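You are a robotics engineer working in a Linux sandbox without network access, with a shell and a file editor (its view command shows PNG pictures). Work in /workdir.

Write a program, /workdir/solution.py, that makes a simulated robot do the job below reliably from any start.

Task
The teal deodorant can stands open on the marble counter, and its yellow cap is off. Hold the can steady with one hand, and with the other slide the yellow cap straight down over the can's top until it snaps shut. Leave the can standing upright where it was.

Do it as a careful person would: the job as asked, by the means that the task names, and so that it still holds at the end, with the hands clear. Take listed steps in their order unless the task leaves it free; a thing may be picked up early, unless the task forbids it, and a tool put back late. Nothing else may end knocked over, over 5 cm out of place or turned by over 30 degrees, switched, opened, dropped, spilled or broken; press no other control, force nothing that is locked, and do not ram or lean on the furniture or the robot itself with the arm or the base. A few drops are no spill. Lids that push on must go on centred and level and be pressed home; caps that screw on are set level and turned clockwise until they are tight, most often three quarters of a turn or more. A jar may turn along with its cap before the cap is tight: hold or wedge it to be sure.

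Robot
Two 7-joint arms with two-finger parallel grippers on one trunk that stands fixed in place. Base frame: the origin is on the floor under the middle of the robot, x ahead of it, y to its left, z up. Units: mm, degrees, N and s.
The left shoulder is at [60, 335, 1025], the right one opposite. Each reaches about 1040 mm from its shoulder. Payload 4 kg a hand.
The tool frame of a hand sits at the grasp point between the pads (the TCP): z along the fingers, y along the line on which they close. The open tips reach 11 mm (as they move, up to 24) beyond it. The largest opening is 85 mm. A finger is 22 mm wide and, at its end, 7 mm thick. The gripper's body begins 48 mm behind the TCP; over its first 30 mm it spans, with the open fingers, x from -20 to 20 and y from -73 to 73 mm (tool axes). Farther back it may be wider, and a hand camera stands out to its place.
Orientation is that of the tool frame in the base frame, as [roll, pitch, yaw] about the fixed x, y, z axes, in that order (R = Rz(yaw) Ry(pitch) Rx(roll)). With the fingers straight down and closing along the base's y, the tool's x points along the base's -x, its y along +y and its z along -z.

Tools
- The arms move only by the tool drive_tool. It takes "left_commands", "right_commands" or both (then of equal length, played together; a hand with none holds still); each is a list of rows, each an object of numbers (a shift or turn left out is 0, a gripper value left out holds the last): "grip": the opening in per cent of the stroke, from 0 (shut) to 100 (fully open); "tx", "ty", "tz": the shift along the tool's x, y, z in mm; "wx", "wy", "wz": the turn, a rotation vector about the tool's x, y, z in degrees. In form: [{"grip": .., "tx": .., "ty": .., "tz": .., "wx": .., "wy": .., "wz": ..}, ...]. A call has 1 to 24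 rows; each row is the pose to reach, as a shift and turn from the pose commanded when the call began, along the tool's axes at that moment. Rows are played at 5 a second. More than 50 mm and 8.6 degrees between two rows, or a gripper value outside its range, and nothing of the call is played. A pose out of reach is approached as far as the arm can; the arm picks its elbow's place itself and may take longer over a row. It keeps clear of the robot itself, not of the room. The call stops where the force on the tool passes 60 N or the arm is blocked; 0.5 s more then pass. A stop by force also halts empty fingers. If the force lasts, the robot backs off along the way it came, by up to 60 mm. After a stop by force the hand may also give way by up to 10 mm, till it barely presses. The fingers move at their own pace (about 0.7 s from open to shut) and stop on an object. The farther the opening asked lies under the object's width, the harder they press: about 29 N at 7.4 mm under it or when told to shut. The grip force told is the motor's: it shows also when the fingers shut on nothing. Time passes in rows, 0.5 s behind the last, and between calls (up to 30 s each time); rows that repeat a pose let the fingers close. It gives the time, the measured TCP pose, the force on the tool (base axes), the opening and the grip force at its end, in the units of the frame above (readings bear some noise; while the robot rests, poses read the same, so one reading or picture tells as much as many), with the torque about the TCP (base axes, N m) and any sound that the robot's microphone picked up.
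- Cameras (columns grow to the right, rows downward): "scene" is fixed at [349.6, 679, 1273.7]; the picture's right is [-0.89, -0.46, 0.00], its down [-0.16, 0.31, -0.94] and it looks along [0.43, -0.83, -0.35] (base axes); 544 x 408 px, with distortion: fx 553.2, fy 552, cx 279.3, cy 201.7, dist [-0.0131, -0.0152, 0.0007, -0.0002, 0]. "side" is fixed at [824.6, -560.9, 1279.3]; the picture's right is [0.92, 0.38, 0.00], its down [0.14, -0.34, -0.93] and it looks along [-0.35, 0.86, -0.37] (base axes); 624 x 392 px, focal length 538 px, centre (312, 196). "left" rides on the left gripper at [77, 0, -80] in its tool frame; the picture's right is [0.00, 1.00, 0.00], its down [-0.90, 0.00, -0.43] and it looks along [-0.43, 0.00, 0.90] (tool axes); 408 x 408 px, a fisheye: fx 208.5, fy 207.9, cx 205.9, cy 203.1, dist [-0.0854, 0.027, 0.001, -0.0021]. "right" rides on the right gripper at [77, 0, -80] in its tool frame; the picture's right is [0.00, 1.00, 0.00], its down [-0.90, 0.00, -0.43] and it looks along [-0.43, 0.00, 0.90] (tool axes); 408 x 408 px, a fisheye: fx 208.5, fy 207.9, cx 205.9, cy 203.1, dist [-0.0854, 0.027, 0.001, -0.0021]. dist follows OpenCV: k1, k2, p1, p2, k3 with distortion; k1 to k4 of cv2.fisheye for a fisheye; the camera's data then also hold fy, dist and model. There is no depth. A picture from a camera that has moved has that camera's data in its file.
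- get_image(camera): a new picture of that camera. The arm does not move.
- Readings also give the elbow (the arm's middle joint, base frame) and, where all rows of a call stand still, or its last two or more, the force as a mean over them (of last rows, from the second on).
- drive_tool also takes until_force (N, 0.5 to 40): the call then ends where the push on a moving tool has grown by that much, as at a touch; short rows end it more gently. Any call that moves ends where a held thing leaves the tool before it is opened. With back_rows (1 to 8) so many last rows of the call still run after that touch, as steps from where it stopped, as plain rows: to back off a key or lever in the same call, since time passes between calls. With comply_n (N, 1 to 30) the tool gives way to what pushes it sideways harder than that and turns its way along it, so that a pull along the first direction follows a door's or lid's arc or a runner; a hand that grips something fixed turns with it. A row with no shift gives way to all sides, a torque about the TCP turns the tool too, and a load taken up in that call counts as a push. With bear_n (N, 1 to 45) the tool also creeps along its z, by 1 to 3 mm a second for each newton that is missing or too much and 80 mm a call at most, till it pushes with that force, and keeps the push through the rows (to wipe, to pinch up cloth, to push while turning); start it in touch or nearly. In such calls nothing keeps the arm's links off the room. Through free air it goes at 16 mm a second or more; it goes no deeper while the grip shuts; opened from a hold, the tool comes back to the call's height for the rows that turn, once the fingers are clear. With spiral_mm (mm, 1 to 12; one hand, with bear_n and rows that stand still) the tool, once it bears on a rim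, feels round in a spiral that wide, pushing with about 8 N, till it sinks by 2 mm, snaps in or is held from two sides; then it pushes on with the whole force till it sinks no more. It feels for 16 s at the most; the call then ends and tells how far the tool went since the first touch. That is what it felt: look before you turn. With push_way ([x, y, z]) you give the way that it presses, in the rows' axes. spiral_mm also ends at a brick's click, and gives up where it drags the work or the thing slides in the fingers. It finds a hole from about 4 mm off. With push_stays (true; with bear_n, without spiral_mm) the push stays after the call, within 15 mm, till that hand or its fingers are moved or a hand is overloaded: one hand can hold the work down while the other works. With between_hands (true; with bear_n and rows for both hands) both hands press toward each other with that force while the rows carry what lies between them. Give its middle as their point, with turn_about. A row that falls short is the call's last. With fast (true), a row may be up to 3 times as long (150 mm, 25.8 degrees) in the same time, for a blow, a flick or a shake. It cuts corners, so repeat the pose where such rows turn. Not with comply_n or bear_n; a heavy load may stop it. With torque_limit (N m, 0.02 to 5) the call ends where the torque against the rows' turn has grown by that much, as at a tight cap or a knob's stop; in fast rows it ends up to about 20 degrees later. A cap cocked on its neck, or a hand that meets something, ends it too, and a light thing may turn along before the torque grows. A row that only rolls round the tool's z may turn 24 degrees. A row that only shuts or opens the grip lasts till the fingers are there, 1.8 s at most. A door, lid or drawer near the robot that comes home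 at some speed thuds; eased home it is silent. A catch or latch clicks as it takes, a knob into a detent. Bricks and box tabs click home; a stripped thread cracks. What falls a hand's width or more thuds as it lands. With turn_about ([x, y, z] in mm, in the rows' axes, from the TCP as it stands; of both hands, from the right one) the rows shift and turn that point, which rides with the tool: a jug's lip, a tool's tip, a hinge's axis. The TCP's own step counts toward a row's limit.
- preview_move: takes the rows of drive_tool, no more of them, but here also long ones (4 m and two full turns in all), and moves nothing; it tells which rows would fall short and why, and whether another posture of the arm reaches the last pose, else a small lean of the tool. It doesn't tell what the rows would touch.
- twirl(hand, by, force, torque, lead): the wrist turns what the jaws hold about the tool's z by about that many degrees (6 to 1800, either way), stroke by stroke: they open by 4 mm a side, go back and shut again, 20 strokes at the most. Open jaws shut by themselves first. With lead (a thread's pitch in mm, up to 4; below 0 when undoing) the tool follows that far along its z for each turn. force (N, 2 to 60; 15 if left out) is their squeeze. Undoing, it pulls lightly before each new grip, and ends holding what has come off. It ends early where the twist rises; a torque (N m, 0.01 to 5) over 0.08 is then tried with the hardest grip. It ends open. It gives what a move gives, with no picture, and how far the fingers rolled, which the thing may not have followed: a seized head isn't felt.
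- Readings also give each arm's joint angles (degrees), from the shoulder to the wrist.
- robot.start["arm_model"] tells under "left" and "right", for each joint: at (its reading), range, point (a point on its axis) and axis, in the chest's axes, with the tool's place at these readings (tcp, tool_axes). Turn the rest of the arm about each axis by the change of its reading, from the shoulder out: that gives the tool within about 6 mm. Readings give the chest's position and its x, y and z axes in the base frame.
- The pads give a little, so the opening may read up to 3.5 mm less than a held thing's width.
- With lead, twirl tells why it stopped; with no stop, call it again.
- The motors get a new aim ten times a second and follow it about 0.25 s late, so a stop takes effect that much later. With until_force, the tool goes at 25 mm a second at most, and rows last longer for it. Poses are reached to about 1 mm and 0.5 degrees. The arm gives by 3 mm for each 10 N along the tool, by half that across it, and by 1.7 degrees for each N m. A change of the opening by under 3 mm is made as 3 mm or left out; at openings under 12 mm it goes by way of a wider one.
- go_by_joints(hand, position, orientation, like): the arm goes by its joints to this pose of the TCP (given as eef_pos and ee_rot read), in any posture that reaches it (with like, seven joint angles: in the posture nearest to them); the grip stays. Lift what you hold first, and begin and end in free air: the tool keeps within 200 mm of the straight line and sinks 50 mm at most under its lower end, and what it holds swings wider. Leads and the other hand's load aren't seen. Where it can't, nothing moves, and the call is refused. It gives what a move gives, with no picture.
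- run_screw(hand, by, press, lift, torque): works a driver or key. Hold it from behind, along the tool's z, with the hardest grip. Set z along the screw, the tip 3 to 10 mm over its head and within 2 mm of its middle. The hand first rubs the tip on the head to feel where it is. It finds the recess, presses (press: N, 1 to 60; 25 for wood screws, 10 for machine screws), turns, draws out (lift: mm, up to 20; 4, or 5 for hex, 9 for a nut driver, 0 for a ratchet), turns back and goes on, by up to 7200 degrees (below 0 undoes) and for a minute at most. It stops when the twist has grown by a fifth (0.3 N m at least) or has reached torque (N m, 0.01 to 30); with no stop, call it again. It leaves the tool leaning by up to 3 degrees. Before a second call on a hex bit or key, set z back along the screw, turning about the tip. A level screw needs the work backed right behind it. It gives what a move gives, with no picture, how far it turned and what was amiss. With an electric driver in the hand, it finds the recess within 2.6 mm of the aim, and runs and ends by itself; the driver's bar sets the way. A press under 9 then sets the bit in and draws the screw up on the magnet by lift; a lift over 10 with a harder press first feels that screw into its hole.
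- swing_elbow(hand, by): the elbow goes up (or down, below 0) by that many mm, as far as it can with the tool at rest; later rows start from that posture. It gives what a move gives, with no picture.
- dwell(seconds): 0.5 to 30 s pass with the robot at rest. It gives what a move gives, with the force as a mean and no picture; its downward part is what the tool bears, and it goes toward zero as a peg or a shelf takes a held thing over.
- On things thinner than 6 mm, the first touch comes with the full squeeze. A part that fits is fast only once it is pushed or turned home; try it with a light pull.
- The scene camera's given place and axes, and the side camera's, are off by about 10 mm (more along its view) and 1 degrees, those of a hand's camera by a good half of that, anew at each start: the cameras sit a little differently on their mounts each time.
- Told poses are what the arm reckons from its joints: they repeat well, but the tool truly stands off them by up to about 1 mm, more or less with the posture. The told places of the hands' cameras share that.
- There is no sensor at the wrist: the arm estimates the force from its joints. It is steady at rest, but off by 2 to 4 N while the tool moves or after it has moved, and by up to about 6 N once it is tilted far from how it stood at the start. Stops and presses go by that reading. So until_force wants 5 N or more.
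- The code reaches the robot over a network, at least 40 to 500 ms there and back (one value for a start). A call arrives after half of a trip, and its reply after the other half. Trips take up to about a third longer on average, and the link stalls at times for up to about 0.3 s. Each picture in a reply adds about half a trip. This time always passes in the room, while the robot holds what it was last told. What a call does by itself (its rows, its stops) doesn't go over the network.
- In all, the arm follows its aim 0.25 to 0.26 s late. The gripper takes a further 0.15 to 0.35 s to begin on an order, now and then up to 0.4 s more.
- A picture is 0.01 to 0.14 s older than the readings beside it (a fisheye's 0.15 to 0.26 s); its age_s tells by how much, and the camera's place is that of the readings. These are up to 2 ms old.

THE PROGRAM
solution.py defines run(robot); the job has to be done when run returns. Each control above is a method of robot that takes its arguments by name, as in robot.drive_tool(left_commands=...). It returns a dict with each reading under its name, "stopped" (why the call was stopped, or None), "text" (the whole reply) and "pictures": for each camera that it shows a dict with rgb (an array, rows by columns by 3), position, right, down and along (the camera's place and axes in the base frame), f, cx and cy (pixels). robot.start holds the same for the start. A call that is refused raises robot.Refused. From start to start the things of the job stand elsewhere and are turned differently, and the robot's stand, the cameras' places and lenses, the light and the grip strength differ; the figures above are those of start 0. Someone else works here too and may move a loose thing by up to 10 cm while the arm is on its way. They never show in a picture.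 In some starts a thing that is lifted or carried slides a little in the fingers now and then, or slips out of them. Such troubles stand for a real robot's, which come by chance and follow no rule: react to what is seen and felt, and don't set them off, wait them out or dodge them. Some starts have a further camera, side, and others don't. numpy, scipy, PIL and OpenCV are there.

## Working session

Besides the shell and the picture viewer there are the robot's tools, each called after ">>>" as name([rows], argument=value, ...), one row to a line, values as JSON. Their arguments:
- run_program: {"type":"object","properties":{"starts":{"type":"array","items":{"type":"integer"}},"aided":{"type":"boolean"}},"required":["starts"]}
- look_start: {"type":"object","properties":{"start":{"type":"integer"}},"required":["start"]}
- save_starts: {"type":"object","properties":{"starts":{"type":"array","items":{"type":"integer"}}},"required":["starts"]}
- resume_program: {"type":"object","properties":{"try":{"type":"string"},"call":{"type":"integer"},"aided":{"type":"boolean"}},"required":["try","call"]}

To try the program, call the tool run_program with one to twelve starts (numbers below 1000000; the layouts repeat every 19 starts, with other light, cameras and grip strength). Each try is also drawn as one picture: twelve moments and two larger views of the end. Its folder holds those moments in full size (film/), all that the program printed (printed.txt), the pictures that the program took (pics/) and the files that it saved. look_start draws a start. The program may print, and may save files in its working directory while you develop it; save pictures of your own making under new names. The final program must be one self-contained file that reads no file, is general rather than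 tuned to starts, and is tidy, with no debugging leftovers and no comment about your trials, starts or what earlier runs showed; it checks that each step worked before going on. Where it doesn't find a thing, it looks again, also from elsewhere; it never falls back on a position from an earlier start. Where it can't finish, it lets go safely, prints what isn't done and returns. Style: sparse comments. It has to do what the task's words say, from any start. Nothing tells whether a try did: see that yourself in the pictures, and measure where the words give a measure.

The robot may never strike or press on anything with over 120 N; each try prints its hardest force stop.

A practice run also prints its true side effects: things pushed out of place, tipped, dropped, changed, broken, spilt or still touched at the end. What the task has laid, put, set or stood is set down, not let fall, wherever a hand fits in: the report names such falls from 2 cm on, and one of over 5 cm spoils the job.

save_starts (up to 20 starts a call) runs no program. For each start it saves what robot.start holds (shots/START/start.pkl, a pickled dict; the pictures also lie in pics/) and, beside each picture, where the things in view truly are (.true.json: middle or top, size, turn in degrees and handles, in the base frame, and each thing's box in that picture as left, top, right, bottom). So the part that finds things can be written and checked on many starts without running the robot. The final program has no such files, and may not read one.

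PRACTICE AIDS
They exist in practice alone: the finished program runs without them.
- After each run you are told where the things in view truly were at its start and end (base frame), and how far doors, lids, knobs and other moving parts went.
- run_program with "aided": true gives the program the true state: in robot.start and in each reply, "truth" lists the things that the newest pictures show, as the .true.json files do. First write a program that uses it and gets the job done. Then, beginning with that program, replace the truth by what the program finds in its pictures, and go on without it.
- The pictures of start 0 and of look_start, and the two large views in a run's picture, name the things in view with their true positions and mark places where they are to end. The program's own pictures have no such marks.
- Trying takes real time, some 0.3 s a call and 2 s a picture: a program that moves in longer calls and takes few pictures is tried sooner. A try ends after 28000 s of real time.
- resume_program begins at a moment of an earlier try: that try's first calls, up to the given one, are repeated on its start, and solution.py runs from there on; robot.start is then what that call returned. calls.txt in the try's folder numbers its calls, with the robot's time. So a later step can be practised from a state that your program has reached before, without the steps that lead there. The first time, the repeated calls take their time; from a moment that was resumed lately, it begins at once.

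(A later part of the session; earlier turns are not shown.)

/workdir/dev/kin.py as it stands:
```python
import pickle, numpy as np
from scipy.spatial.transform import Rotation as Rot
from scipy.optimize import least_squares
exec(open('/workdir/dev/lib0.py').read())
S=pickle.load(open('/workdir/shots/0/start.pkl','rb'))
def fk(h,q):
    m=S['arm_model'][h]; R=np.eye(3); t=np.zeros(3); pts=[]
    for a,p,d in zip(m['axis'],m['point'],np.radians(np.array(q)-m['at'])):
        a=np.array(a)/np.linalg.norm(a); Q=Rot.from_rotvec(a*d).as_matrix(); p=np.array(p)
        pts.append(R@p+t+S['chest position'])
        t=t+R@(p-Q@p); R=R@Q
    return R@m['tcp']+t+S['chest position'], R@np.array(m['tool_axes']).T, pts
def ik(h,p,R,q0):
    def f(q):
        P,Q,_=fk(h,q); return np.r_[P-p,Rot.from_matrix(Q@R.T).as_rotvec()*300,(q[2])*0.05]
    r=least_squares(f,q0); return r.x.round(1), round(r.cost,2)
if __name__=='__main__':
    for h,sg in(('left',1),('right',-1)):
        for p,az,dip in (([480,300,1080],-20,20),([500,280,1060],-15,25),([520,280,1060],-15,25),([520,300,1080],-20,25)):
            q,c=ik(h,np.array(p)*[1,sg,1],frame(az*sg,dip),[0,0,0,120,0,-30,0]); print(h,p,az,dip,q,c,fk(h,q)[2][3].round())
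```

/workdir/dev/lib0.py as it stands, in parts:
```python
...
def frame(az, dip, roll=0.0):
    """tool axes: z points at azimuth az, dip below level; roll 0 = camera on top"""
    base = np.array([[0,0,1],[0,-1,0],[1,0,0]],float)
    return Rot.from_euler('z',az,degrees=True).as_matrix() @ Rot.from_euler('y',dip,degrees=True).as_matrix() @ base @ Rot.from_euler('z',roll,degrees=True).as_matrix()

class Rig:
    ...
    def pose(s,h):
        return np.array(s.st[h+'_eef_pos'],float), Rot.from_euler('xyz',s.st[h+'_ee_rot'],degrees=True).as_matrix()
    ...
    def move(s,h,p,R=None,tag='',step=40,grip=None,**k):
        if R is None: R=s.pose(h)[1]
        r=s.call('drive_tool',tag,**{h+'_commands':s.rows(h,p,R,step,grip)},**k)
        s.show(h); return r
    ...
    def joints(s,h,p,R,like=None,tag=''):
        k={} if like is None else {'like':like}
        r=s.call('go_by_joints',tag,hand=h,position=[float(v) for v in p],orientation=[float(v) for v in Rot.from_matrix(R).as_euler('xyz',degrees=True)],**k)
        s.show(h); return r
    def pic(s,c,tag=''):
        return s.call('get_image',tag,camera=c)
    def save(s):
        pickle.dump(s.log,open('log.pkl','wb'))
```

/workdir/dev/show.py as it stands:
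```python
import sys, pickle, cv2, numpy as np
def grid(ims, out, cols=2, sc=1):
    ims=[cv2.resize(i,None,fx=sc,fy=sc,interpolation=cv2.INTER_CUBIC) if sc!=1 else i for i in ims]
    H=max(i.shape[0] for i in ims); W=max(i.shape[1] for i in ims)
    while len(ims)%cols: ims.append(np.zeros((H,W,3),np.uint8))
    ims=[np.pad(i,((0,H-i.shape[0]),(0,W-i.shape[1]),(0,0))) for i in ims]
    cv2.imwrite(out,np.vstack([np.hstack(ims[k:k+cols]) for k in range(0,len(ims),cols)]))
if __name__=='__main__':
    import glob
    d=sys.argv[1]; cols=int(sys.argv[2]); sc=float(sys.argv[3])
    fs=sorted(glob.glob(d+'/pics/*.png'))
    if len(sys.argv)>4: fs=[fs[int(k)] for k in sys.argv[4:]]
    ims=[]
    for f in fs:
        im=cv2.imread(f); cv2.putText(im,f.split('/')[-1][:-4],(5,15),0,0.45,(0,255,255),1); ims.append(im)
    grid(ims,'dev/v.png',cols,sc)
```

```bash
cd /workdir; grep -E "^    (left|right)|PROBE" runs/004_start0/printed.txt | cut -c1-170; python3 dev/show.py runs/004_start0 3 1 4 5 6 7 8 9
```

```text
    left [539.9, 249.9, 1099.8] [-179.4, -60.0, -15.3] [-2.3, 0.1, -1.3] 85.1 0.1 [14.9, -4.4, 11.2, 131.4, 54.4, -11.1, -47.3] [31.2, 343.1, 1444.0]
    right [540.0, -250.7, 1099.9] [-179.6, -59.8, 14.8] [0.0, -1.8, -1.3] 85.1 0.1 [62.6, -9.5, 54.2, 132.2, 15.7, -6.1, -5.9] [38.0, -391.3, 1440.8]
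    right [771.4, -191.1, 891.9] [85.2, -89.7, 144.6] [1.1, 0.6, -1.2] 51.1 0.0 [141.6, -79.5, 135.5, 88.3, 89.1, -45.1, -10.7] [394.0, -573.9, 1105.9]
    right [770.6, -189.9, 852.2] [137.4, -89.6, 92.4] [0.2, -0.2, -2.1] 51.1 0.0 [142.3, -83.8, 136.7, 86.0, 90.4, -46.0, -9.0] [401.0, -572.0, 1074.0]
PROBE 0 [770.6, -189.9, 852.2] [137.4, -89.6, 92.4] [0.2, -0.2, -2.1] [0.19, 0.06, -0.03] stopped in row 13 (right hand): the force on the tool changed by as much as was 
    right [769.7, -190.0, 886.4] [-177.1, -85.2, 47.4] [0.7, -1.2, -2.3] 51.1 0.1 [142.2, -76.3, 136.5, 89.2, 89.7, -41.4, -14.4] [392.1, -567.0, 1129.1]
    right [770.6, -190.3, 845.4] [-177.3, -85.1, 47.5] [0.3, -1.2, -2.2] 51.1 0.1 [142.8, -81.1, 137.7, 86.7, 90.9, -42.4, -12.2] [401.0, -568.0, 1093.9]
PROBE 5 [770.6, -190.3, 845.4] [-177.3, -85.1, 47.5] [0.3, -1.2, -2.2] [0.27, -0.04, 0.17] stopped in row 13 (right hand): the force on the tool changed by as much as was
    right [769.0, -190.1, 884.7] [178.9, -79.9, 51.0] [1.6, 0.1, -0.8] 51.1 0.0 [143.0, -72.5, 137.2, 90.5, 89.4, -36.7, -16.8] [388.9, -557.9, 1154.9]
    right [770.1, -189.5, 836.7] [179.0, -79.6, 50.9] [-0.3, -0.1, 0.0] 51.1 0.2 [143.6, -78.2, 138.1, 88.1, 90.1, -37.2, -13.3] [400.0, -561.2, 1115.0]
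PROBE 10 [770.1, -189.5, 836.7] [179.0, -79.6, 50.9] [-0.3, -0.1, 0.0] [0.08, 0.12, 0.04] stopped in row 15 (right hand): the force on the tool changed by as much as was 
    right [769.2, -190.1, 882.7] [-179.3, -75.4, 49.1] [1.3, -2.1, -1.4] 51.1 0.1 [144.1, -69.3, 138.2, 90.6, 91.4, -33.1, -22.1] [386.9, -546.9, 1177.0]
    right [771.0, -189.7, 829.7] [-179.4, -75.3, 49.2] [0.4, -0.4, -0.6] 51.1 0.0 [144.8, -75.7, 139.2, 88.2, 90.8, -33.7, -16.9] [402.1, -551.1, 1133.1]
PROBE 15 [771.0, -189.7, 829.7] [-179.4, -75.3, 49.2] [0.4, -0.4, -0.6] [0.04, 0.06, 0.05] stopped in row 16 (right hand): the force on the tool changed by as much as was
    right [769.6, -190.5, 880.1] [179.4, -69.7, 50.8] [-1.1, -1.3, -1.4] 51.1 0.1 [146.4, -65.3, 140.7, 89.7, 96.6, -29.8, -31.0] [385.8, -527.0, 1204.0]
    right [769.8, -189.5, 820.8] [-179.6, -69.8, 49.8] [0.7, -1.3, -0.8] 51.1 0.1 [146.5, -72.8, 140.9, 87.7, 94.4, -29.9, -23.4] [404.0, -537.0, 1152.9]
PROBE 20 [769.8, -189.5, 820.8] [-179.6, -69.8, 49.8] [0.7, -1.3, -0.8] [0.26, 0.12, 0.24] stopped in row 17 (right hand): the force on the tool changed by as much as was
    right [769.7, -190.0, 877.3] [179.4, -65.4, 50.7] [0.2, -1.0, -1.1] 51.1 0.1 [148.7, -62.4, 143.3, 88.8, 100.9, -28.0, -38.5] [385.9, -508.0, 1222.9]
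    right [769.8, -190.4, 818.1] [179.9, -65.0, 49.7] [-1.1, -2.0, 0.7] 51.1 0.0 [148.3, -69.7, 142.2, 87.9, 96.6, -26.0, -28.8] [404.0, -522.0, 1174.2]
PROBE 25 [769.8, -190.4, 818.1] [179.9, -65.0, 49.7] [-1.1, -2.0, 0.7] [0.24, 0.05, -0.04] stopped in row 18 (right hand): the force on the tool changed by as much as was
    right [769.9, -190.3, 875.0] [179.9, -60.1, 50.0] [1.3, -0.9, -1.7] 51.1 0.0 [152.3, -58.8, 147.4, 87.3, 107.9, -27.0, -50.0] [385.2, -481.0, 1244.9]
    right [770.3, -189.3, 819.3] [-179.9, -60.1, 50.0] [-0.8, -1.0, 0.0] 51.1 0.0 [149.8, -67.2, 142.1, 86.6, 107.6, -22.0, -42.1] [402.1, -510.2, 1191.0]
PROBE 30 [770.3, -189.3, 819.3] [-179.9, -60.1, 50.0] [-0.8, -1.0, 0.0] [0.21, 0.04, 0.06] stopped in row 17 (right hand): the force on the tool changed by as much as was
    right [699.8, -191.3, 1000.5] [179.9, -69.4, 50.3] [-0.1, -1.4, -1.8] 51.1 0.0 [135.9, -49.7, 129.5, 103.3, 100.1, -25.4, -40.9] [298.9, -540.2, 1301.0]
```

View /workdir/dev/v.png

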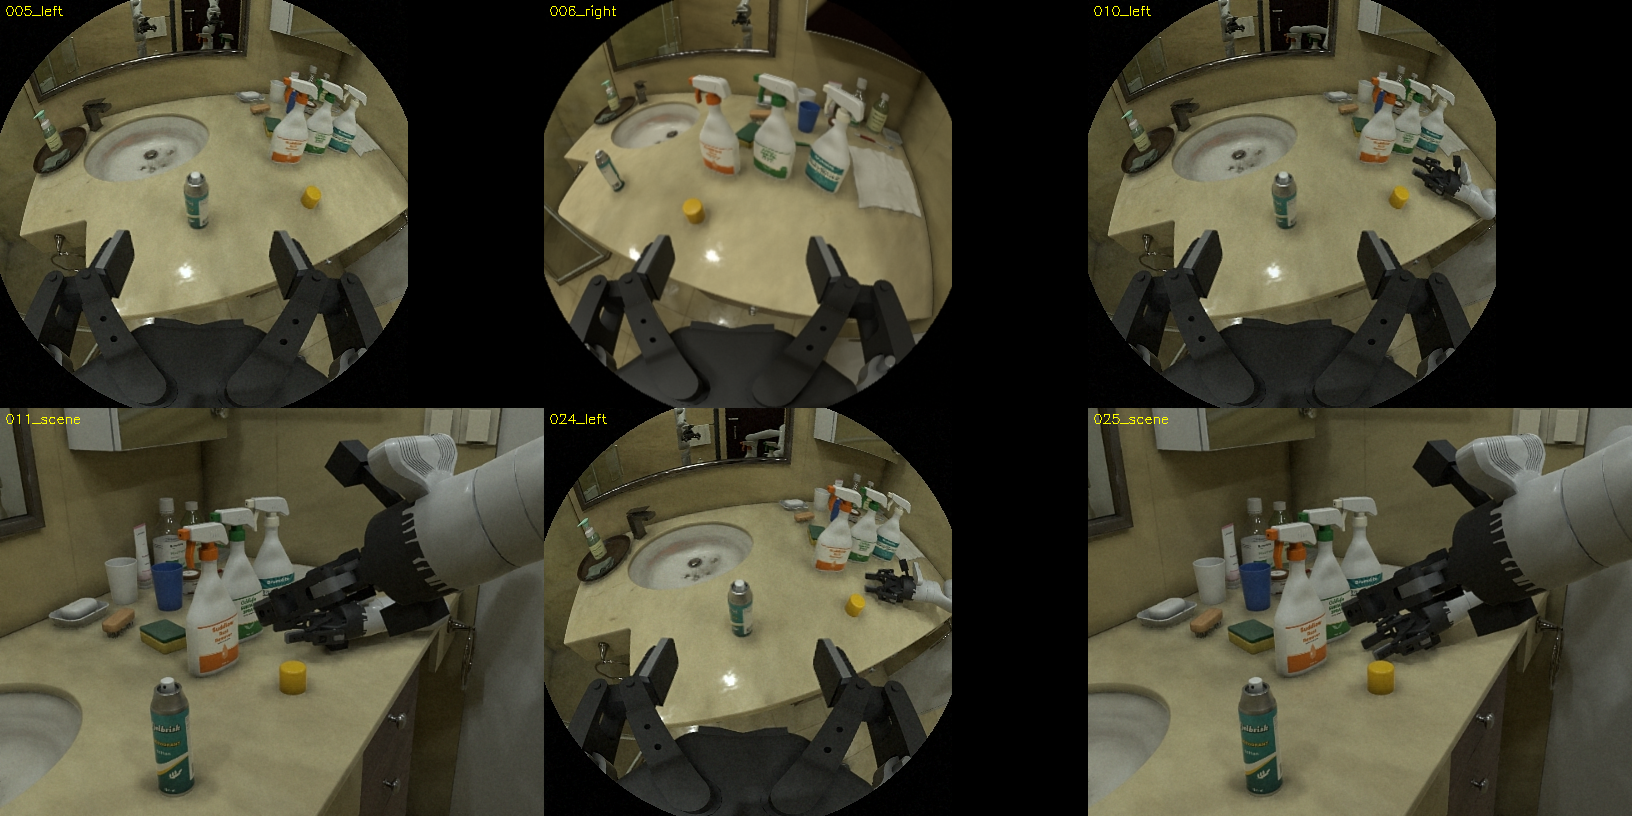

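```bash
cd /workdir; cat > dev/e4.py <<'E'
def tr(r):
    return [(t['name'][:3],t['centre'],t.get('tilt')) for t in r.get('truth',[]) if t['name'] in('lid','deodorant can')]
def extra(r):
    return [l for l in r['text'].split('\n') if not l.startswith(('clock','left_','right_','chest','right joints'))]
def run(robot):
    g=Rig(robot); g.show=lambda h:None
    def shift(d,n,**k):
        R=g.pose('right')[1]; v=R.T@np.array(d,float)
        r=g.r.drive_tool(right_commands=[dict(tx=v[0]*min(1,i/n),ty=v[1]*min(1,i/n),tz=v[2]*min(1,i/n)) for i in range(1,n+3)],**k); g.st=r
        print('  d',d,r['right_eef_pos'],r['right_ee_rot'],'F',r['right_contact_force'],'L',r['left_eef_pos'],r['left_contact_force'],r['right_finger_gap'],extra(r))
        return r
    try:
        g.st=robot.dwell(seconds=0.5)
        R2=frame(40,30); f=frame(40,0)[:,2]; l=np.array([-f[1],f[0],0]); can=np.array([733,214,800.])
        for a,b in ((0,0),(3,0),(0,3),(-5,0),(0,-5),(7,0)):
            g.move('right',can+[0,0,185]+a*f+b*l,R2,step=8)
            print('OFFSET',a,b,g.st['right_eef_pos'],g.st['right_contact_force'],tr(robot.get_image(camera='left')))
            shift([0,0,-25],6)
            for i in range(9):
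                r=shift([0,0,-2.5],2)
                if 'snap' in r['text'] or r['right_contact_force'][2]>19: break
            print(tr(g.pic('left')))
            shift([0,0,12],6)
            shift([0,0,12],6)
            print(tr(robot.get_image(camera='left')))
    finally:
        g.save()
E
cat dev/lib0.py dev/e4.py > solution.py; sed -n 22,27p runs/003_start0/calls.txt
```

```text
22 38.6 s get_image
23 39.3 s get_image
24 40.8 s drive_tool
25 41.3 s get_image
26 42.0 s get_image
27 42.6 s get_image
```

>>> resume_program(try="003_start0", call=24, aided=true)

```text
start 0: the program ran to its end; ended at 191 s after 87 calls; force stops 0; side effects: deodorant can is still touched; deodorant can/cap is still touched; picture: runs/005_start0/film.png
truly, at the start (base frame, mm): deodorant can middle [733.0, 214.0, 877.0], turned -165.0 degrees; lid middle [710.0, -80.0, 821.0], turned -90.0 degrees; rust remover trigger middle [883.0, -49.0, 1025.0], turned to -0.0 degrees (shut 0.0, open 20.0)
truly, at the end (base frame, mm): deodorant can middle [734.0, 215.0, 881.0], turned -167.0 degrees; lid middle [738.0, 217.0, 962.0], turned -81.0 degrees; rust remover trigger middle [883.0, -49.0, 1025.0], turned to -0.0 degrees (shut 0.0, open 20.0); rust remover middle [875.0, -85.0, 935.0], turned -102.0 degrees; surface cleaner trigger middle [911.0, -185.0, 1025.0], turned to -0.0 degrees (shut 0.0, open 20.0); sponge middle [1020.0, -130.0, 816.0]
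truly, parts that move: rust remover trigger turns from 0 (shut) to 20 (open) degrees: -0 at the start, -0 to -0 on the way, -0 at the end; surface cleaner trigger turns from 0 (shut) to 20 (open) degrees: -0 at the start, -0 to -0 on the way, -0 at the end; glass cleaner trigger turns from 0 (shut) to 20 (open) degrees: -0 at the start, -0 to -0 on the way, -0 at the end; left towel ring turns from 0 (shut) to 90 (open) degrees: 0 at the start, 0 to 0 on the way, 0 at the end; top drawer unit drawer slides from 0 (shut) to 333 (open) mm: 0 at the start, 0 to 0 on the way, 0 at the end; second drawer unit drawer slides from 0 (shut) to 333 (open) mm: 0 at the start, 0 to 0 on the way, 0 at the end
5 ['stops so far: 1']
  d [0, 0, -2.5] [734.2, 212.0, 964.4] [-177.6, -61.0, 38.1] F [-0.2, -0.8, 19.1] L [733.8, 214.0, 860.9] [-3.3, 0.7, -12.8] 47.5 ['stops so far: 1']
9 get_image  2.1s clock None stopped None ['left']
[('deo', [733.0, 215.0, 878.0], 3), ('lid', [735.0, 211.0, 960.0], 2)]
  d [0, 0, 12] [734.1, 212.3, 966.1] [-178.4, -60.5, 38.7] F [1.0, 1.3, 8.7] L [733.9, 213.3, 862.4] [-4.1, -1.0, -9.4] 47.5 ['stops so far: 1']
  d [0, 0, 12] [734.3, 211.6, 968.6] [-179.0, -59.9, 39.3] F [-0.3, 0.7, 1.2] L [734.4, 213.7, 864.6] [-5.4, -0.4, -2.5] 47.5 ['stops so far: 1']
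[('deo', [734.0, 215.0, 881.0], 3), ('lid', [735.0, 210.0, 964.0], 1)]
10 drive_tool  3.2s clock 168.5 stopped None []
OFFSET 7 0 [738.2, 217.0, 981.3] [0.5, -0.6, -2.1] [('deo', [734.0, 215.0, 882.0], 3), ('lid', [739.0, 216.0, 977.0], 1)]
  d [0, 0, -25] [737.7, 217.1, 966.9] [179.4, -60.1, 40.2] F [-1.2, -2.2, 8.3] L [734.3, 214.2, 862.4] [-3.1, 1.5, -9.1] 47.5 ['stops so far: 1']
  d [0, 0, -2.5] [738.5, 217.3, 966.3] [179.5, -60.3, 40.1] F [-2.0, -1.7, 9.2] L [734.4, 213.9, 862.6] [-3.2, 1.1, -10.5] 47.2 ['stops so far: 1']
  d [0, 0, -2.5] [738.3, 217.5, 965.6] [179.6, -60.4, 40.0] F [-0.6, -0.9, 10.2] L [734.2, 213.9, 862.0] [-3.4, 1.3, -11.8] 47.2 ['stops so far: 1']
  d [0, 0, -2.5] [738.3, 217.9, 964.8] [179.7, -60.5, 39.9] F [-0.9, -1.4, 12.4] L [734.0, 214.1, 861.4] [-2.9, 1.5, -12.0] 47.2 ['stops so far: 1']
  d [0, 0, -2.5] [738.6, 218.1, 964.6] [179.8, -60.7, 39.8] F [-1.3, -1.5, 14.1] L [734.0, 214.0, 861.4] [-2.4, 1.6, -12.1] 47.2 ['stops so far: 1']
  d [0, 0, -2.5] [738.4, 218.0, 964.5] [-179.9, -60.9, 39.6] F [-0.7, -0.5, 15.8] L [733.9, 213.9, 861.4] [-2.8, 1.3, -12.1] 47.2 ['stops so far: 1']
  d [0, 0, -2.5] [739.0, 218.2, 964.1] [-179.5, -61.2, 39.3] F [-0.4, 0.5, 17.7] L [733.9, 213.8, 861.4] [-2.9, 1.0, -12.2] 47.2 ['stops so far: 1']
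  d [0, 0, -2.5] [739.0, 219.0, 963.3] [-179.2, -61.3, 39.2] F [-0.7, -0.6, 19.4] L [733.9, 214.0, 861.5] [-2.6, 1.4, -11.9] 47.2 ['stops so far: 1']
11 get_image  1.5s clock None stopped None ['left']
[('deo', [733.0, 215.0, 878.0], 4), ('lid', [740.0, 218.0, 960.0], 5)]
  d [0, 0, 12] [737.7, 219.7, 964.0] [-179.5, -60.7, 39.4] F [1.2, 1.1, 8.6] L [734.1, 213.3, 862.4] [-3.7, -1.4, -10.7] 47.2 ['stops so far: 1']
  d [0, 0, 12] [737.0, 218.7, 966.1] [179.8, -60.0, 39.9] F [1.4, 0.7, 0.7] L [734.6, 214.0, 864.4] [-3.8, -1.7, -3.3] 47.2 ['stops so far: 1']
[('deo', [734.0, 215.0, 881.0], 4), ('lid', [738.0, 217.0, 963.0], 7)]
```

```bash
cd /workdir; head -48 runs/005_start0/printed.txt | cut -c1-175
```

```text
0 drive_tool  1.5s clock 43.5 stopped None []
OFFSET 0 0 [732.4, 214.7, 985.7] [0.6, -1.0, -2.2] [('deo', [733.0, 214.0, 877.0], 0), ('lid', [734.0, 213.0, 980.0], 0)]
  d [0, 0, -25] [733.1, 213.7, 959.7] [-179.8, -60.0, 39.9] F [0.0, -2.0, 0.1] L [733.2, 214.4, 859.1] [-4.5, 0.2, 2.0] 47.5 []
  d [0, 0, -2.5] [733.1, 214.1, 956.7] [-179.8, -60.0, 39.9] F [0.7, -1.4, -1.1] L [733.2, 214.4, 859.1] [-4.5, 0.1, 2.0] 47.5 []
  d [0, 0, -2.5] [733.2, 214.3, 954.8] [-179.8, -60.0, 39.9] F [0.0, -1.1, -0.4] L [733.2, 214.4, 859.1] [-4.5, 0.2, 1.9] 47.5 []
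  d [0, 0, -2.5] [733.1, 214.2, 952.3] [-179.8, -60.0, 39.9] F [-0.9, 0.5, -1.3] L [733.3, 214.1, 859.2] [-4.2, 0.0, 2.1] 47.5 []
  d [0, 0, -2.5] [732.8, 214.2, 950.5] [-179.7, -60.0, 39.8] F [1.3, -0.3, 0.6] L [733.3, 214.1, 859.2] [-4.4, 0.3, 1.9] 47.5 []
  d [0, 0, -2.5] [732.9, 214.2, 950.3] [-179.6, -60.1, 39.8] F [0.8, -0.6, 3.2] L [733.3, 214.1, 859.2] [-4.2, 0.7, 1.3] 47.5 []
  d [0, 0, -2.5] [733.1, 214.4, 950.3] [-179.6, -60.2, 39.8] F [0.5, -1.0, 4.8] L [733.3, 214.1, 859.2] [-3.9, 0.9, 1.4] 47.5 []
  d [0, 0, -2.5] [732.9, 214.7, 950.1] [-179.7, -60.4, 39.9] F [0.1, -1.6, 5.8] L [733.2, 214.2, 859.1] [-4.3, 0.8, 1.7] 47.5 []
  d [0, 0, -2.5] [732.8, 214.6, 950.0] [-179.7, -60.6, 39.9] F [0.4, -1.0, 7.9] L [733.2, 214.1, 859.1] [-4.3, 0.6, 1.7] 47.5 []
  d [0, 0, -2.5] [732.4, 214.9, 948.9] [-179.7, -60.6, 39.9] F [-0.6, 0.1, 10.2] L [733.2, 214.1, 859.1] [-4.8, 1.2, 1.9] 47.5 ['heard: snap']
1 get_image  1.4s clock None stopped None ['left']
[('deo', [734.0, 214.0, 877.0], 0), ('lid', [734.0, 214.0, 944.0], 0)]
  d [0, 0, 12] [733.2, 214.4, 949.3] [-179.5, -60.2, 39.7] F [-0.2, 0.2, -1.6] L [733.3, 213.7, 859.4] [-3.7, -1.4, 0.8] 47.5 []
  d [0, 0, 12] [733.6, 214.3, 955.0] [-179.8, -60.0, 39.9] F [-0.1, 0.7, -11.2] L [734.2, 213.4, 864.9] [-6.1, -1.5, 9.8] 47.5 []
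[('deo', [734.0, 213.0, 883.0], 0), ('lid', [734.0, 213.0, 950.0], 0)]
2 drive_tool  3.6s clock 71.9 stopped stopped in row 4 (right hand): the arm was blocked; the commanded pose is now the measured one []
OFFSET 3 0 [735.1, 215.4, 955.8] [-2.8, 0.8, -5.0] [('deo', [735.0, 214.0, 883.0], 0), ('lid', [736.0, 214.0, 950.0], 0)]
  d [0, 0, -25] [734.7, 216.2, 949.4] [-179.3, -59.1, 39.7] F [-3.2, -3.4, 14.4] L [734.2, 215.2, 859.3] [-0.9, 2.2, -11.2] 47.5 ['stops so far: 1']
  d [0, 0, -2.5] [734.8, 216.6, 949.4] [-179.4, -59.2, 39.8] F [-2.4, -3.6, 17.4] L [734.3, 215.4, 859.3] [-0.7, 2.4, -11.0] 47.5 ['stops so far: 1']
  d [0, 0, -2.5] [734.9, 217.1, 949.2] [-179.5, -59.4, 39.9] F [-3.4, -3.7, 18.8] L [734.4, 215.6, 859.4] [-0.4, 2.8, -11.3] 47.5 ['stops so far: 1']
  d [0, 0, -2.5] [735.1, 217.1, 949.1] [-179.3, -59.7, 39.7] F [-4.4, -2.8, 20.4] L [734.5, 215.6, 859.4] [-0.2, 3.1, -11.9] 47.5 ['stops so far: 1']
3 get_image  1.1s clock None stopped None ['left']
[('deo', [735.0, 215.0, 877.0], 1), ('lid', [736.0, 216.0, 944.0], 1)]
  d [0, 0, 12] [735.3, 217.1, 949.3] [-179.3, -59.2, 39.7] F [-2.1, -2.2, 10.6] L [734.1, 215.2, 859.6] [-1.7, 3.2, -10.4] 47.5 ['stops so far: 1']
  d [0, 0, 12] [736.1, 216.4, 954.2] [-179.7, -58.8, 40.0] F [-3.0, -1.9, 2.9] L [734.8, 214.3, 864.7] [-2.4, 1.0, -4.9] 47.5 ['stops so far: 1']
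[('deo', [736.0, 214.0, 882.0], 1), ('lid', [737.0, 215.0, 949.0], 2)]
4 drive_tool  2.7s clock 88.9 stopped None []
OFFSET 0 3 [733.1, 213.0, 963.1] [4.8, -2.1, -11.3] [('deo', [734.0, 211.0, 891.0], 1), ('lid', [734.0, 212.0, 958.0], 1)]
  d [0, 0, -25] [732.2, 214.3, 955.1] [179.7, -59.3, 40.3] F [2.9, -2.3, 1.3] L [733.4, 213.4, 865.6] [-6.6, 0.1, -0.8] 47.5 ['stops so far: 1']
  d [0, 0, -2.5] [731.8, 214.6, 954.0] [179.8, -59.4, 40.2] F [2.4, -2.7, 1.6] L [733.2, 213.7, 864.5] [-6.8, 0.0, -1.9] 47.5 ['stops so far: 1']
  d [0, 0, -2.5] [732.1, 215.2, 953.2] [179.8, -59.4, 40.2] F [-0.5, -1.7, 1.9] L [733.1, 214.0, 863.7] [-6.1, -0.1, -2.5] 47.5 ['stops so far: 1']
  d [0, 0, -2.5] [732.1, 215.6, 952.0] [179.7, -59.5, 40.4] F [3.6, -2.3, 3.1] L [733.2, 214.5, 862.6] [-6.6, 1.3, -4.2] 47.5 ['stops so far: 1']
  d [0, 0, -2.5] [731.8, 215.4, 951.2] [179.9, -59.7, 40.2] F [2.4, -1.0, 5.2] L [733.0, 214.3, 861.8] [-6.5, 0.7, -5.1] 47.5 ['stops so far: 1']
  d [0, 0, -2.5] [732.0, 215.4, 950.9] [179.9, -59.8, 40.2] F [2.3, -1.7, 5.3] L [733.2, 214.4, 861.4] [-6.4, 1.9, -7.0] 47.5 ['stops so far: 1']
  d [0, 0, -2.5] [732.3, 215.5, 951.6] [179.7, -60.0, 40.3] F [2.8, -2.8, 7.3] L [733.7, 214.4, 862.0] [-6.2, 1.8, -10.0] 47.5 ['stops so far: 1']
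  d [0, 0, -2.5] [732.4, 215.9, 950.3] [179.6, -60.0, 40.4] F [2.5, -3.2, 11.0] L [733.6, 214.6, 860.9] [-4.7, 3.6, -11.8] 47.5 ['stops so far: 1']
  d [0, 0, -2.5] [732.0, 215.7, 949.8] [179.6, -60.2, 40.4] F [1.7, -1.6, 11.8] L [733.3, 214.3, 860.4] [-5.9, 1.3, -11.5] 47.5 ['stops so far: 1']
  d [0, 0, -2.5] [732.1, 215.7, 949.0] [179.7, -60.3, 40.3] F [1.4, -2.6, 13.3] L [733.1, 214.5, 859.7] [-5.6, 2.7, -13.7] 47.5 ['stops so far: 1']
5 get_image  1.6s clock None stopped None ['left']
[('deo', [734.0, 214.0, 877.0], 0), ('lid', [733.0, 215.0, 944.0], 0)]
  d [0, 0, 12] [732.9, 215.9, 952.8] [179.6, -60.1, 40.3] F [1.5, -3.7, 5.6] L [734.1, 214.1, 863.9] [-5.7, 3.2, -8.5] 47.5 ['stops so far: 1']
  d [0, 0, 12] [733.0, 215.7, 956.1] [179.2, -59.7, 40.7] F [2.8, -4.4, 0.5] L [734.1, 213.6, 867.0] [-6.8, 1.1, -1.8] 47.5 ['stops so far: 1']
[('deo', [734.0, 214.0, 884.0], 1), ('lid', [734.0, 215.0, 951.0], 1)]
6 drive_tool  4.1s clock 116.8 stopped None []
OFFSET -5 0 [730.2, 210.0, 965.5] [10.3, 2.1, -10.2] [('deo', [733.0, 209.0, 894.0], 2), ('lid', [731.0, 208.0, 961.0], 2)]
  d [0, 0, -25] [728.9, 210.3, 957.6] [-179.9, -59.4, 39.8] F [10.0, 2.0, -0.8] L [732.5, 210.7, 868.3] [-12.4, -1.9, 0.6] 47.5 ['stops so far: 1']
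```

```bash
cd /workdir; cat > dev/e4.py <<'E'
def tr(r):
    return [(t['name'][:3],t['centre'],t.get('tilt')) for t in r.get('truth',[]) if t['name'] in('lid','deodorant can')]
def extra(r):
    return [l for l in r['text'].split('\n') if not l.startswith(('clock','left_','right_','chest','right joints'))]
def run(robot):
    g=Rig(robot); g.show=lambda h:None
    def shift(d,n,q=0,**k):
        R=g.pose('right')[1]; v=R.T@np.array(d,float)
        r=g.r.drive_tool(right_commands=[dict(tx=v[0]*min(1,i/n),ty=v[1]*min(1,i/n),tz=v[2]*min(1,i/n)) for i in range(1,n+3)],**k); g.st=r
        if not q: print('  d',r['right_eef_pos'],r['right_ee_rot'],'F',r['right_contact_force'],'L',r['left_eef_pos'],r['left_contact_force'],extra(r))
        return r
    try:
        g.st=robot.dwell(seconds=0.5)
        R2=frame(40,30); f=frame(40,0)[:,2]; l=np.array([-f[1],f[0],0]); can=np.array([733,214,800.])
        for a,b in ((2,0),(0,2),(-4,0),(0,-4),(4,0),(0,4),(-6,0),(0,6),(6,0)):
            g.move('right',can+[0,0,185]+a*f+b*l,R2,step=8)
            print('OFFSET',a,b,tr(robot.get_image(camera='left')))
            shift([0,0,-40],12)
            print('  ',tr(robot.get_image(camera='left')))
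            shift([0,0,40],8,1)
    finally:
        g.save()
E
cat dev/lib0.py dev/e4.py > solution.py
```

```text
(no output)
```

>>> resume_program(try="003_start0", call=24, aided=true)

```text
start 0: the program ran to its end; ended at 130 s after 46 calls; force stops 0; side effects: deodorant can is still touched; deodorant can/cap is still touched; picture: runs/006_start0/film.png
truly, at the start (base frame, mm): deodorant can middle [733.0, 214.0, 877.0], turned -165.0 degrees; lid middle [710.0, -80.0, 821.0], turned -90.0 degrees; rust remover trigger middle [883.0, -49.0, 1025.0], turned to -0.0 degrees (shut 0.0, open 20.0)
truly, at the end (base frame, mm): deodorant can middle [734.0, 214.0, 903.0], turned -169.0 degrees; lid middle [737.0, 217.0, 977.0], turned -77.0 degrees; rust remover middle [875.0, -85.0, 935.0], turned -102.0 degrees; surface cleaner trigger middle [911.0, -185.0, 1025.0], turned to -0.0 degrees (shut 0.0, open 20.0)
truly, parts that move: rust remover trigger turns from 0 (shut) to 20 (open) degrees: -0 at the start, -0 to -0 on the way, -0 at the end; surface cleaner trigger turns from 0 (shut) to 20 (open) degrees: -0 at the start, -0 to -0 on the way, -0 at the end
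_tool  2.1s clock 62.0 stopped None []
OFFSET -4 0 [('deo', [733.0, 214.0, 877.0], 0), ('lid', [731.0, 210.0, 980.0], 0)]
  d [731.0, 212.8, 948.6] [-179.8, -60.3, 39.9] F [0.1, 0.2, 3.4] L [731.7, 212.2, 859.1] [-5.4, -0.4, -0.4] ['heard: snap']
   [('deo', [732.0, 212.0, 877.0], 0), ('lid', [732.0, 212.0, 944.0], 0)]
3 drive_tool  3.1s clock 72.5 stopped None []
OFFSET 0 -4 [('deo', [735.0, 210.0, 891.0], 0), ('lid', [735.0, 210.0, 958.0], 0)]
  d [734.0, 213.0, 954.0] [-179.1, -60.2, 39.4] F [-6.4, -2.6, 1.2] L [734.3, 212.6, 864.3] [1.1, 2.3, -0.4] ['stops so far: 1']
   [('deo', [735.0, 212.0, 882.0], 1), ('lid', [735.0, 212.0, 949.0], 1)]
4 drive_tool  3.8s clock 82.6 stopped stopped in row 3 (right hand): the arm was blocked; the commanded pose is now the measured one []
OFFSET 4 0 [('deo', [736.0, 212.0, 891.0], 1), ('lid', [737.0, 212.0, 958.0], 1)]
  d [736.9, 215.2, 948.8] [-179.3, -59.9, 39.6] F [-3.0, -2.4, 21.6] L [736.3, 214.0, 859.5] [-2.8, 2.7, -14.3] ['stops so far: 2']
   [('deo', [737.0, 214.0, 877.0], 1), ('lid', [738.0, 214.0, 944.0], 1)]
5 drive_tool  2.5s clock 92.3 stopped None []
OFFSET 0 4 [('deo', [735.0, 211.0, 899.0], 1), ('lid', [735.0, 212.0, 967.0], 1)]
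  d [732.6, 216.1, 954.7] [-179.5, -60.2, 39.5] F [0.7, -4.3, 11.7] L [732.8, 214.7, 865.7] [-4.9, 3.2, -11.0] ['stops so far: 2']
   [('deo', [733.0, 215.0, 883.0], 0), ('lid', [733.0, 215.0, 950.0], 0)]
6 drive_tool  2.5s clock 101.8 stopped None []
OFFSET -6 0 [('deo', [733.0, 208.0, 900.0], 1), ('lid', [731.0, 209.0, 967.0], 1)]
  d [729.7, 211.5, 960.4] [-179.7, -60.6, 39.7] F [3.8, -2.3, 6.2] L [732.0, 211.3, 871.1] [-9.6, 0.6, -4.1] ['stops so far: 2']
   [('deo', [732.0, 211.0, 889.0], 1), ('lid', [730.0, 211.0, 956.0], 1)]
7 drive_tool  3.4s clock 111.7 stopped stopped in row 2 (right hand): the arm was blocked; the commanded pose is now the measured one []
OFFSET 0 6 [('deo', [733.0, 213.0, 901.0], 1), ('lid', [732.0, 213.0, 968.0], 1)]
  d [732.6, 216.3, 951.5] [179.8, -60.2, 40.0] F [4.6, 0.2, 17.8] L [735.5, 215.7, 862.7] [-6.9, -1.8, -15.6] ['stops so far: 3']
   [('deo', [735.0, 216.0, 880.0], 1), ('lid', [734.0, 215.0, 947.0], 1)]
8 drive_tool  2.6s clock 121.6 stopped None []
OFFSET 6 0 [('deo', [736.0, 215.0, 905.0], 0), ('lid', [735.0, 215.0, 972.0], 0)]
  d [735.7, 219.1, 957.4] [-178.7, -60.4, 39.0] F [-6.2, -3.5, 14.0] L [735.1, 217.9, 869.7] [0.9, 2.9, -12.3] ['stops so far: 3']
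   [('deo', [735.0, 218.0, 886.0], 1), ('lid', [737.0, 218.0, 953.0], 1)]
```

```bash
cd /workdir; grep -v drive_tool runs/006_start0/printed.txt | head -14 | cut -c1-175
```

```text
OFFSET 2 0 [('deo', [734.0, 214.0, 877.0], 0), ('lid', [735.0, 214.0, 980.0], 0)]
  d [733.9, 216.0, 950.3] [-179.7, -60.1, 39.9] F [-2.3, -2.1, 4.4] L [733.7, 214.7, 859.2] [-1.7, 1.0, 1.6] []
   [('deo', [734.0, 214.0, 877.0], 0), ('lid', [735.0, 215.0, 945.0], 0)]
OFFSET 0 2 [('deo', [734.0, 214.0, 877.0], 0), ('lid', [733.0, 215.0, 980.0], 0)]
  d [732.2, 215.9, 950.2] [-179.9, -60.2, 40.0] F [-0.4, -1.3, 4.1] L [733.0, 214.6, 859.1] [-4.2, 0.6, 2.1] []
   [('deo', [733.0, 214.0, 877.0], 0), ('lid', [733.0, 215.0, 945.0], 0)]
OFFSET -4 0 [('deo', [733.0, 214.0, 877.0], 0), ('lid', [731.0, 210.0, 980.0], 0)]
  d [731.0, 212.8, 948.6] [-179.8, -60.3, 39.9] F [0.1, 0.2, 3.4] L [731.7, 212.2, 859.1] [-5.4, -0.4, -0.4] ['heard: snap']
   [('deo', [732.0, 212.0, 877.0], 0), ('lid', [732.0, 212.0, 944.0], 0)]
OFFSET 0 -4 [('deo', [735.0, 210.0, 891.0], 0), ('lid', [735.0, 210.0, 958.0], 0)]
  d [734.0, 213.0, 954.0] [-179.1, -60.2, 39.4] F [-6.4, -2.6, 1.2] L [734.3, 212.6, 864.3] [1.1, 2.3, -0.4] ['stops so far: 1']
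   [('deo', [735.0, 212.0, 882.0], 1), ('lid', [735.0, 212.0, 949.0], 1)]
OFFSET 4 0 [('deo', [736.0, 212.0, 891.0], 1), ('lid', [737.0, 212.0, 958.0], 1)]
  d [736.9, 215.2, 948.8] [-179.3, -59.9, 39.6] F [-3.0, -2.4, 21.6] L [736.3, 214.0, 859.5] [-2.8, 2.7, -14.3] ['stops so far: 2']
```

```bash
cd /workdir; python3 - <<'E'
import sys; sys.path.insert(0,'dev')
from kin import *
for h,sg in(('left',1),('right',-1)):
    for p,az,dip in (([540,340,1060],-40,20),([540,320,1060],-40,20),([550,320,1050],-40,25),([600,150,1080],-50,30)):
        q,c=ik(h,np.array(p)*[1,sg,1],frame(az*sg,dip),[-30*sg*sg,20,0,120,60,-60,0]); print(h,p,az,dip,q,c,fk(h,q)[2][3].round(),fk(h,q)[2][5].round())
E
cat > dev/e5.py <<'E'
def run(robot):
    g=Rig(robot)
    try:
        g.log.append(dict(robot.start,tag='start',call='start'))
        g.joints('left',[540,330,1060],frame(-40,20),like=[-35,19,0,128,95,-65,-50],tag='L survey')
        g.joints('right',[540,-330,1060],frame(40,20),like=[-35,19,0,128,95,-65,-50],tag='R survey')
        g.pic('left','survey'); g.pic('right','survey')
    finally:
        g.save()
E
cat dev/lib0.py dev/e5.py > solution.py
```

```text
left [540, 340, 1060] -40 20 [-37.6  19.5  -0.  124.8  92.2 -66.7 -38.4] 0.0 [ 168.  420. 1421.] [ 317.  527. 1166.]
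left [540, 320, 1060] -40 20 [-34.7  18.4   0.  126.8  89.5 -65.  -37.5] 0.0 [ 166.  410. 1424.] [ 317.  507. 1166.]
left [550, 320, 1050] -40 25 [-31.9  17.5  -0.  123.7  93.  -59.6 -43.7] 0.0 [ 165.  402. 1426.] [ 335.  500. 1181.]
left [600, 150, 1080] -50 30 [ -4.1  16.6  -0.  111.2  96.8 -44.9 -64.9] 0.0 [ 180.  344. 1428.] [ 428.  356. 1235.]
right [540, 340, 1060] -40 20 [-37.6  19.5   0.  124.7  92.3 -66.7 -38.4] 0.0 [ 168. -420. 1421.] [ 317. -527. 1166.]
right [540, 320, 1060] -40 20 [-34.7  18.4   0.  126.7  89.5 -65.  -37.5] 0.0 [ 166. -410. 1424.] [ 317. -507. 1166.]
right [550, 320, 1050] -40 25 [-31.9  17.5  -0.  123.6  93.1 -59.6 -43.7] 0.0 [ 165. -401. 1426.] [ 335. -500. 1181.]
right [600, 150, 1080] -50 30 [ -4.1  16.6  -0.  111.2  96.8 -44.9 -64.9] 0.0 [ 180. -344. 1428.] [ 428. -355. 1235.]
```

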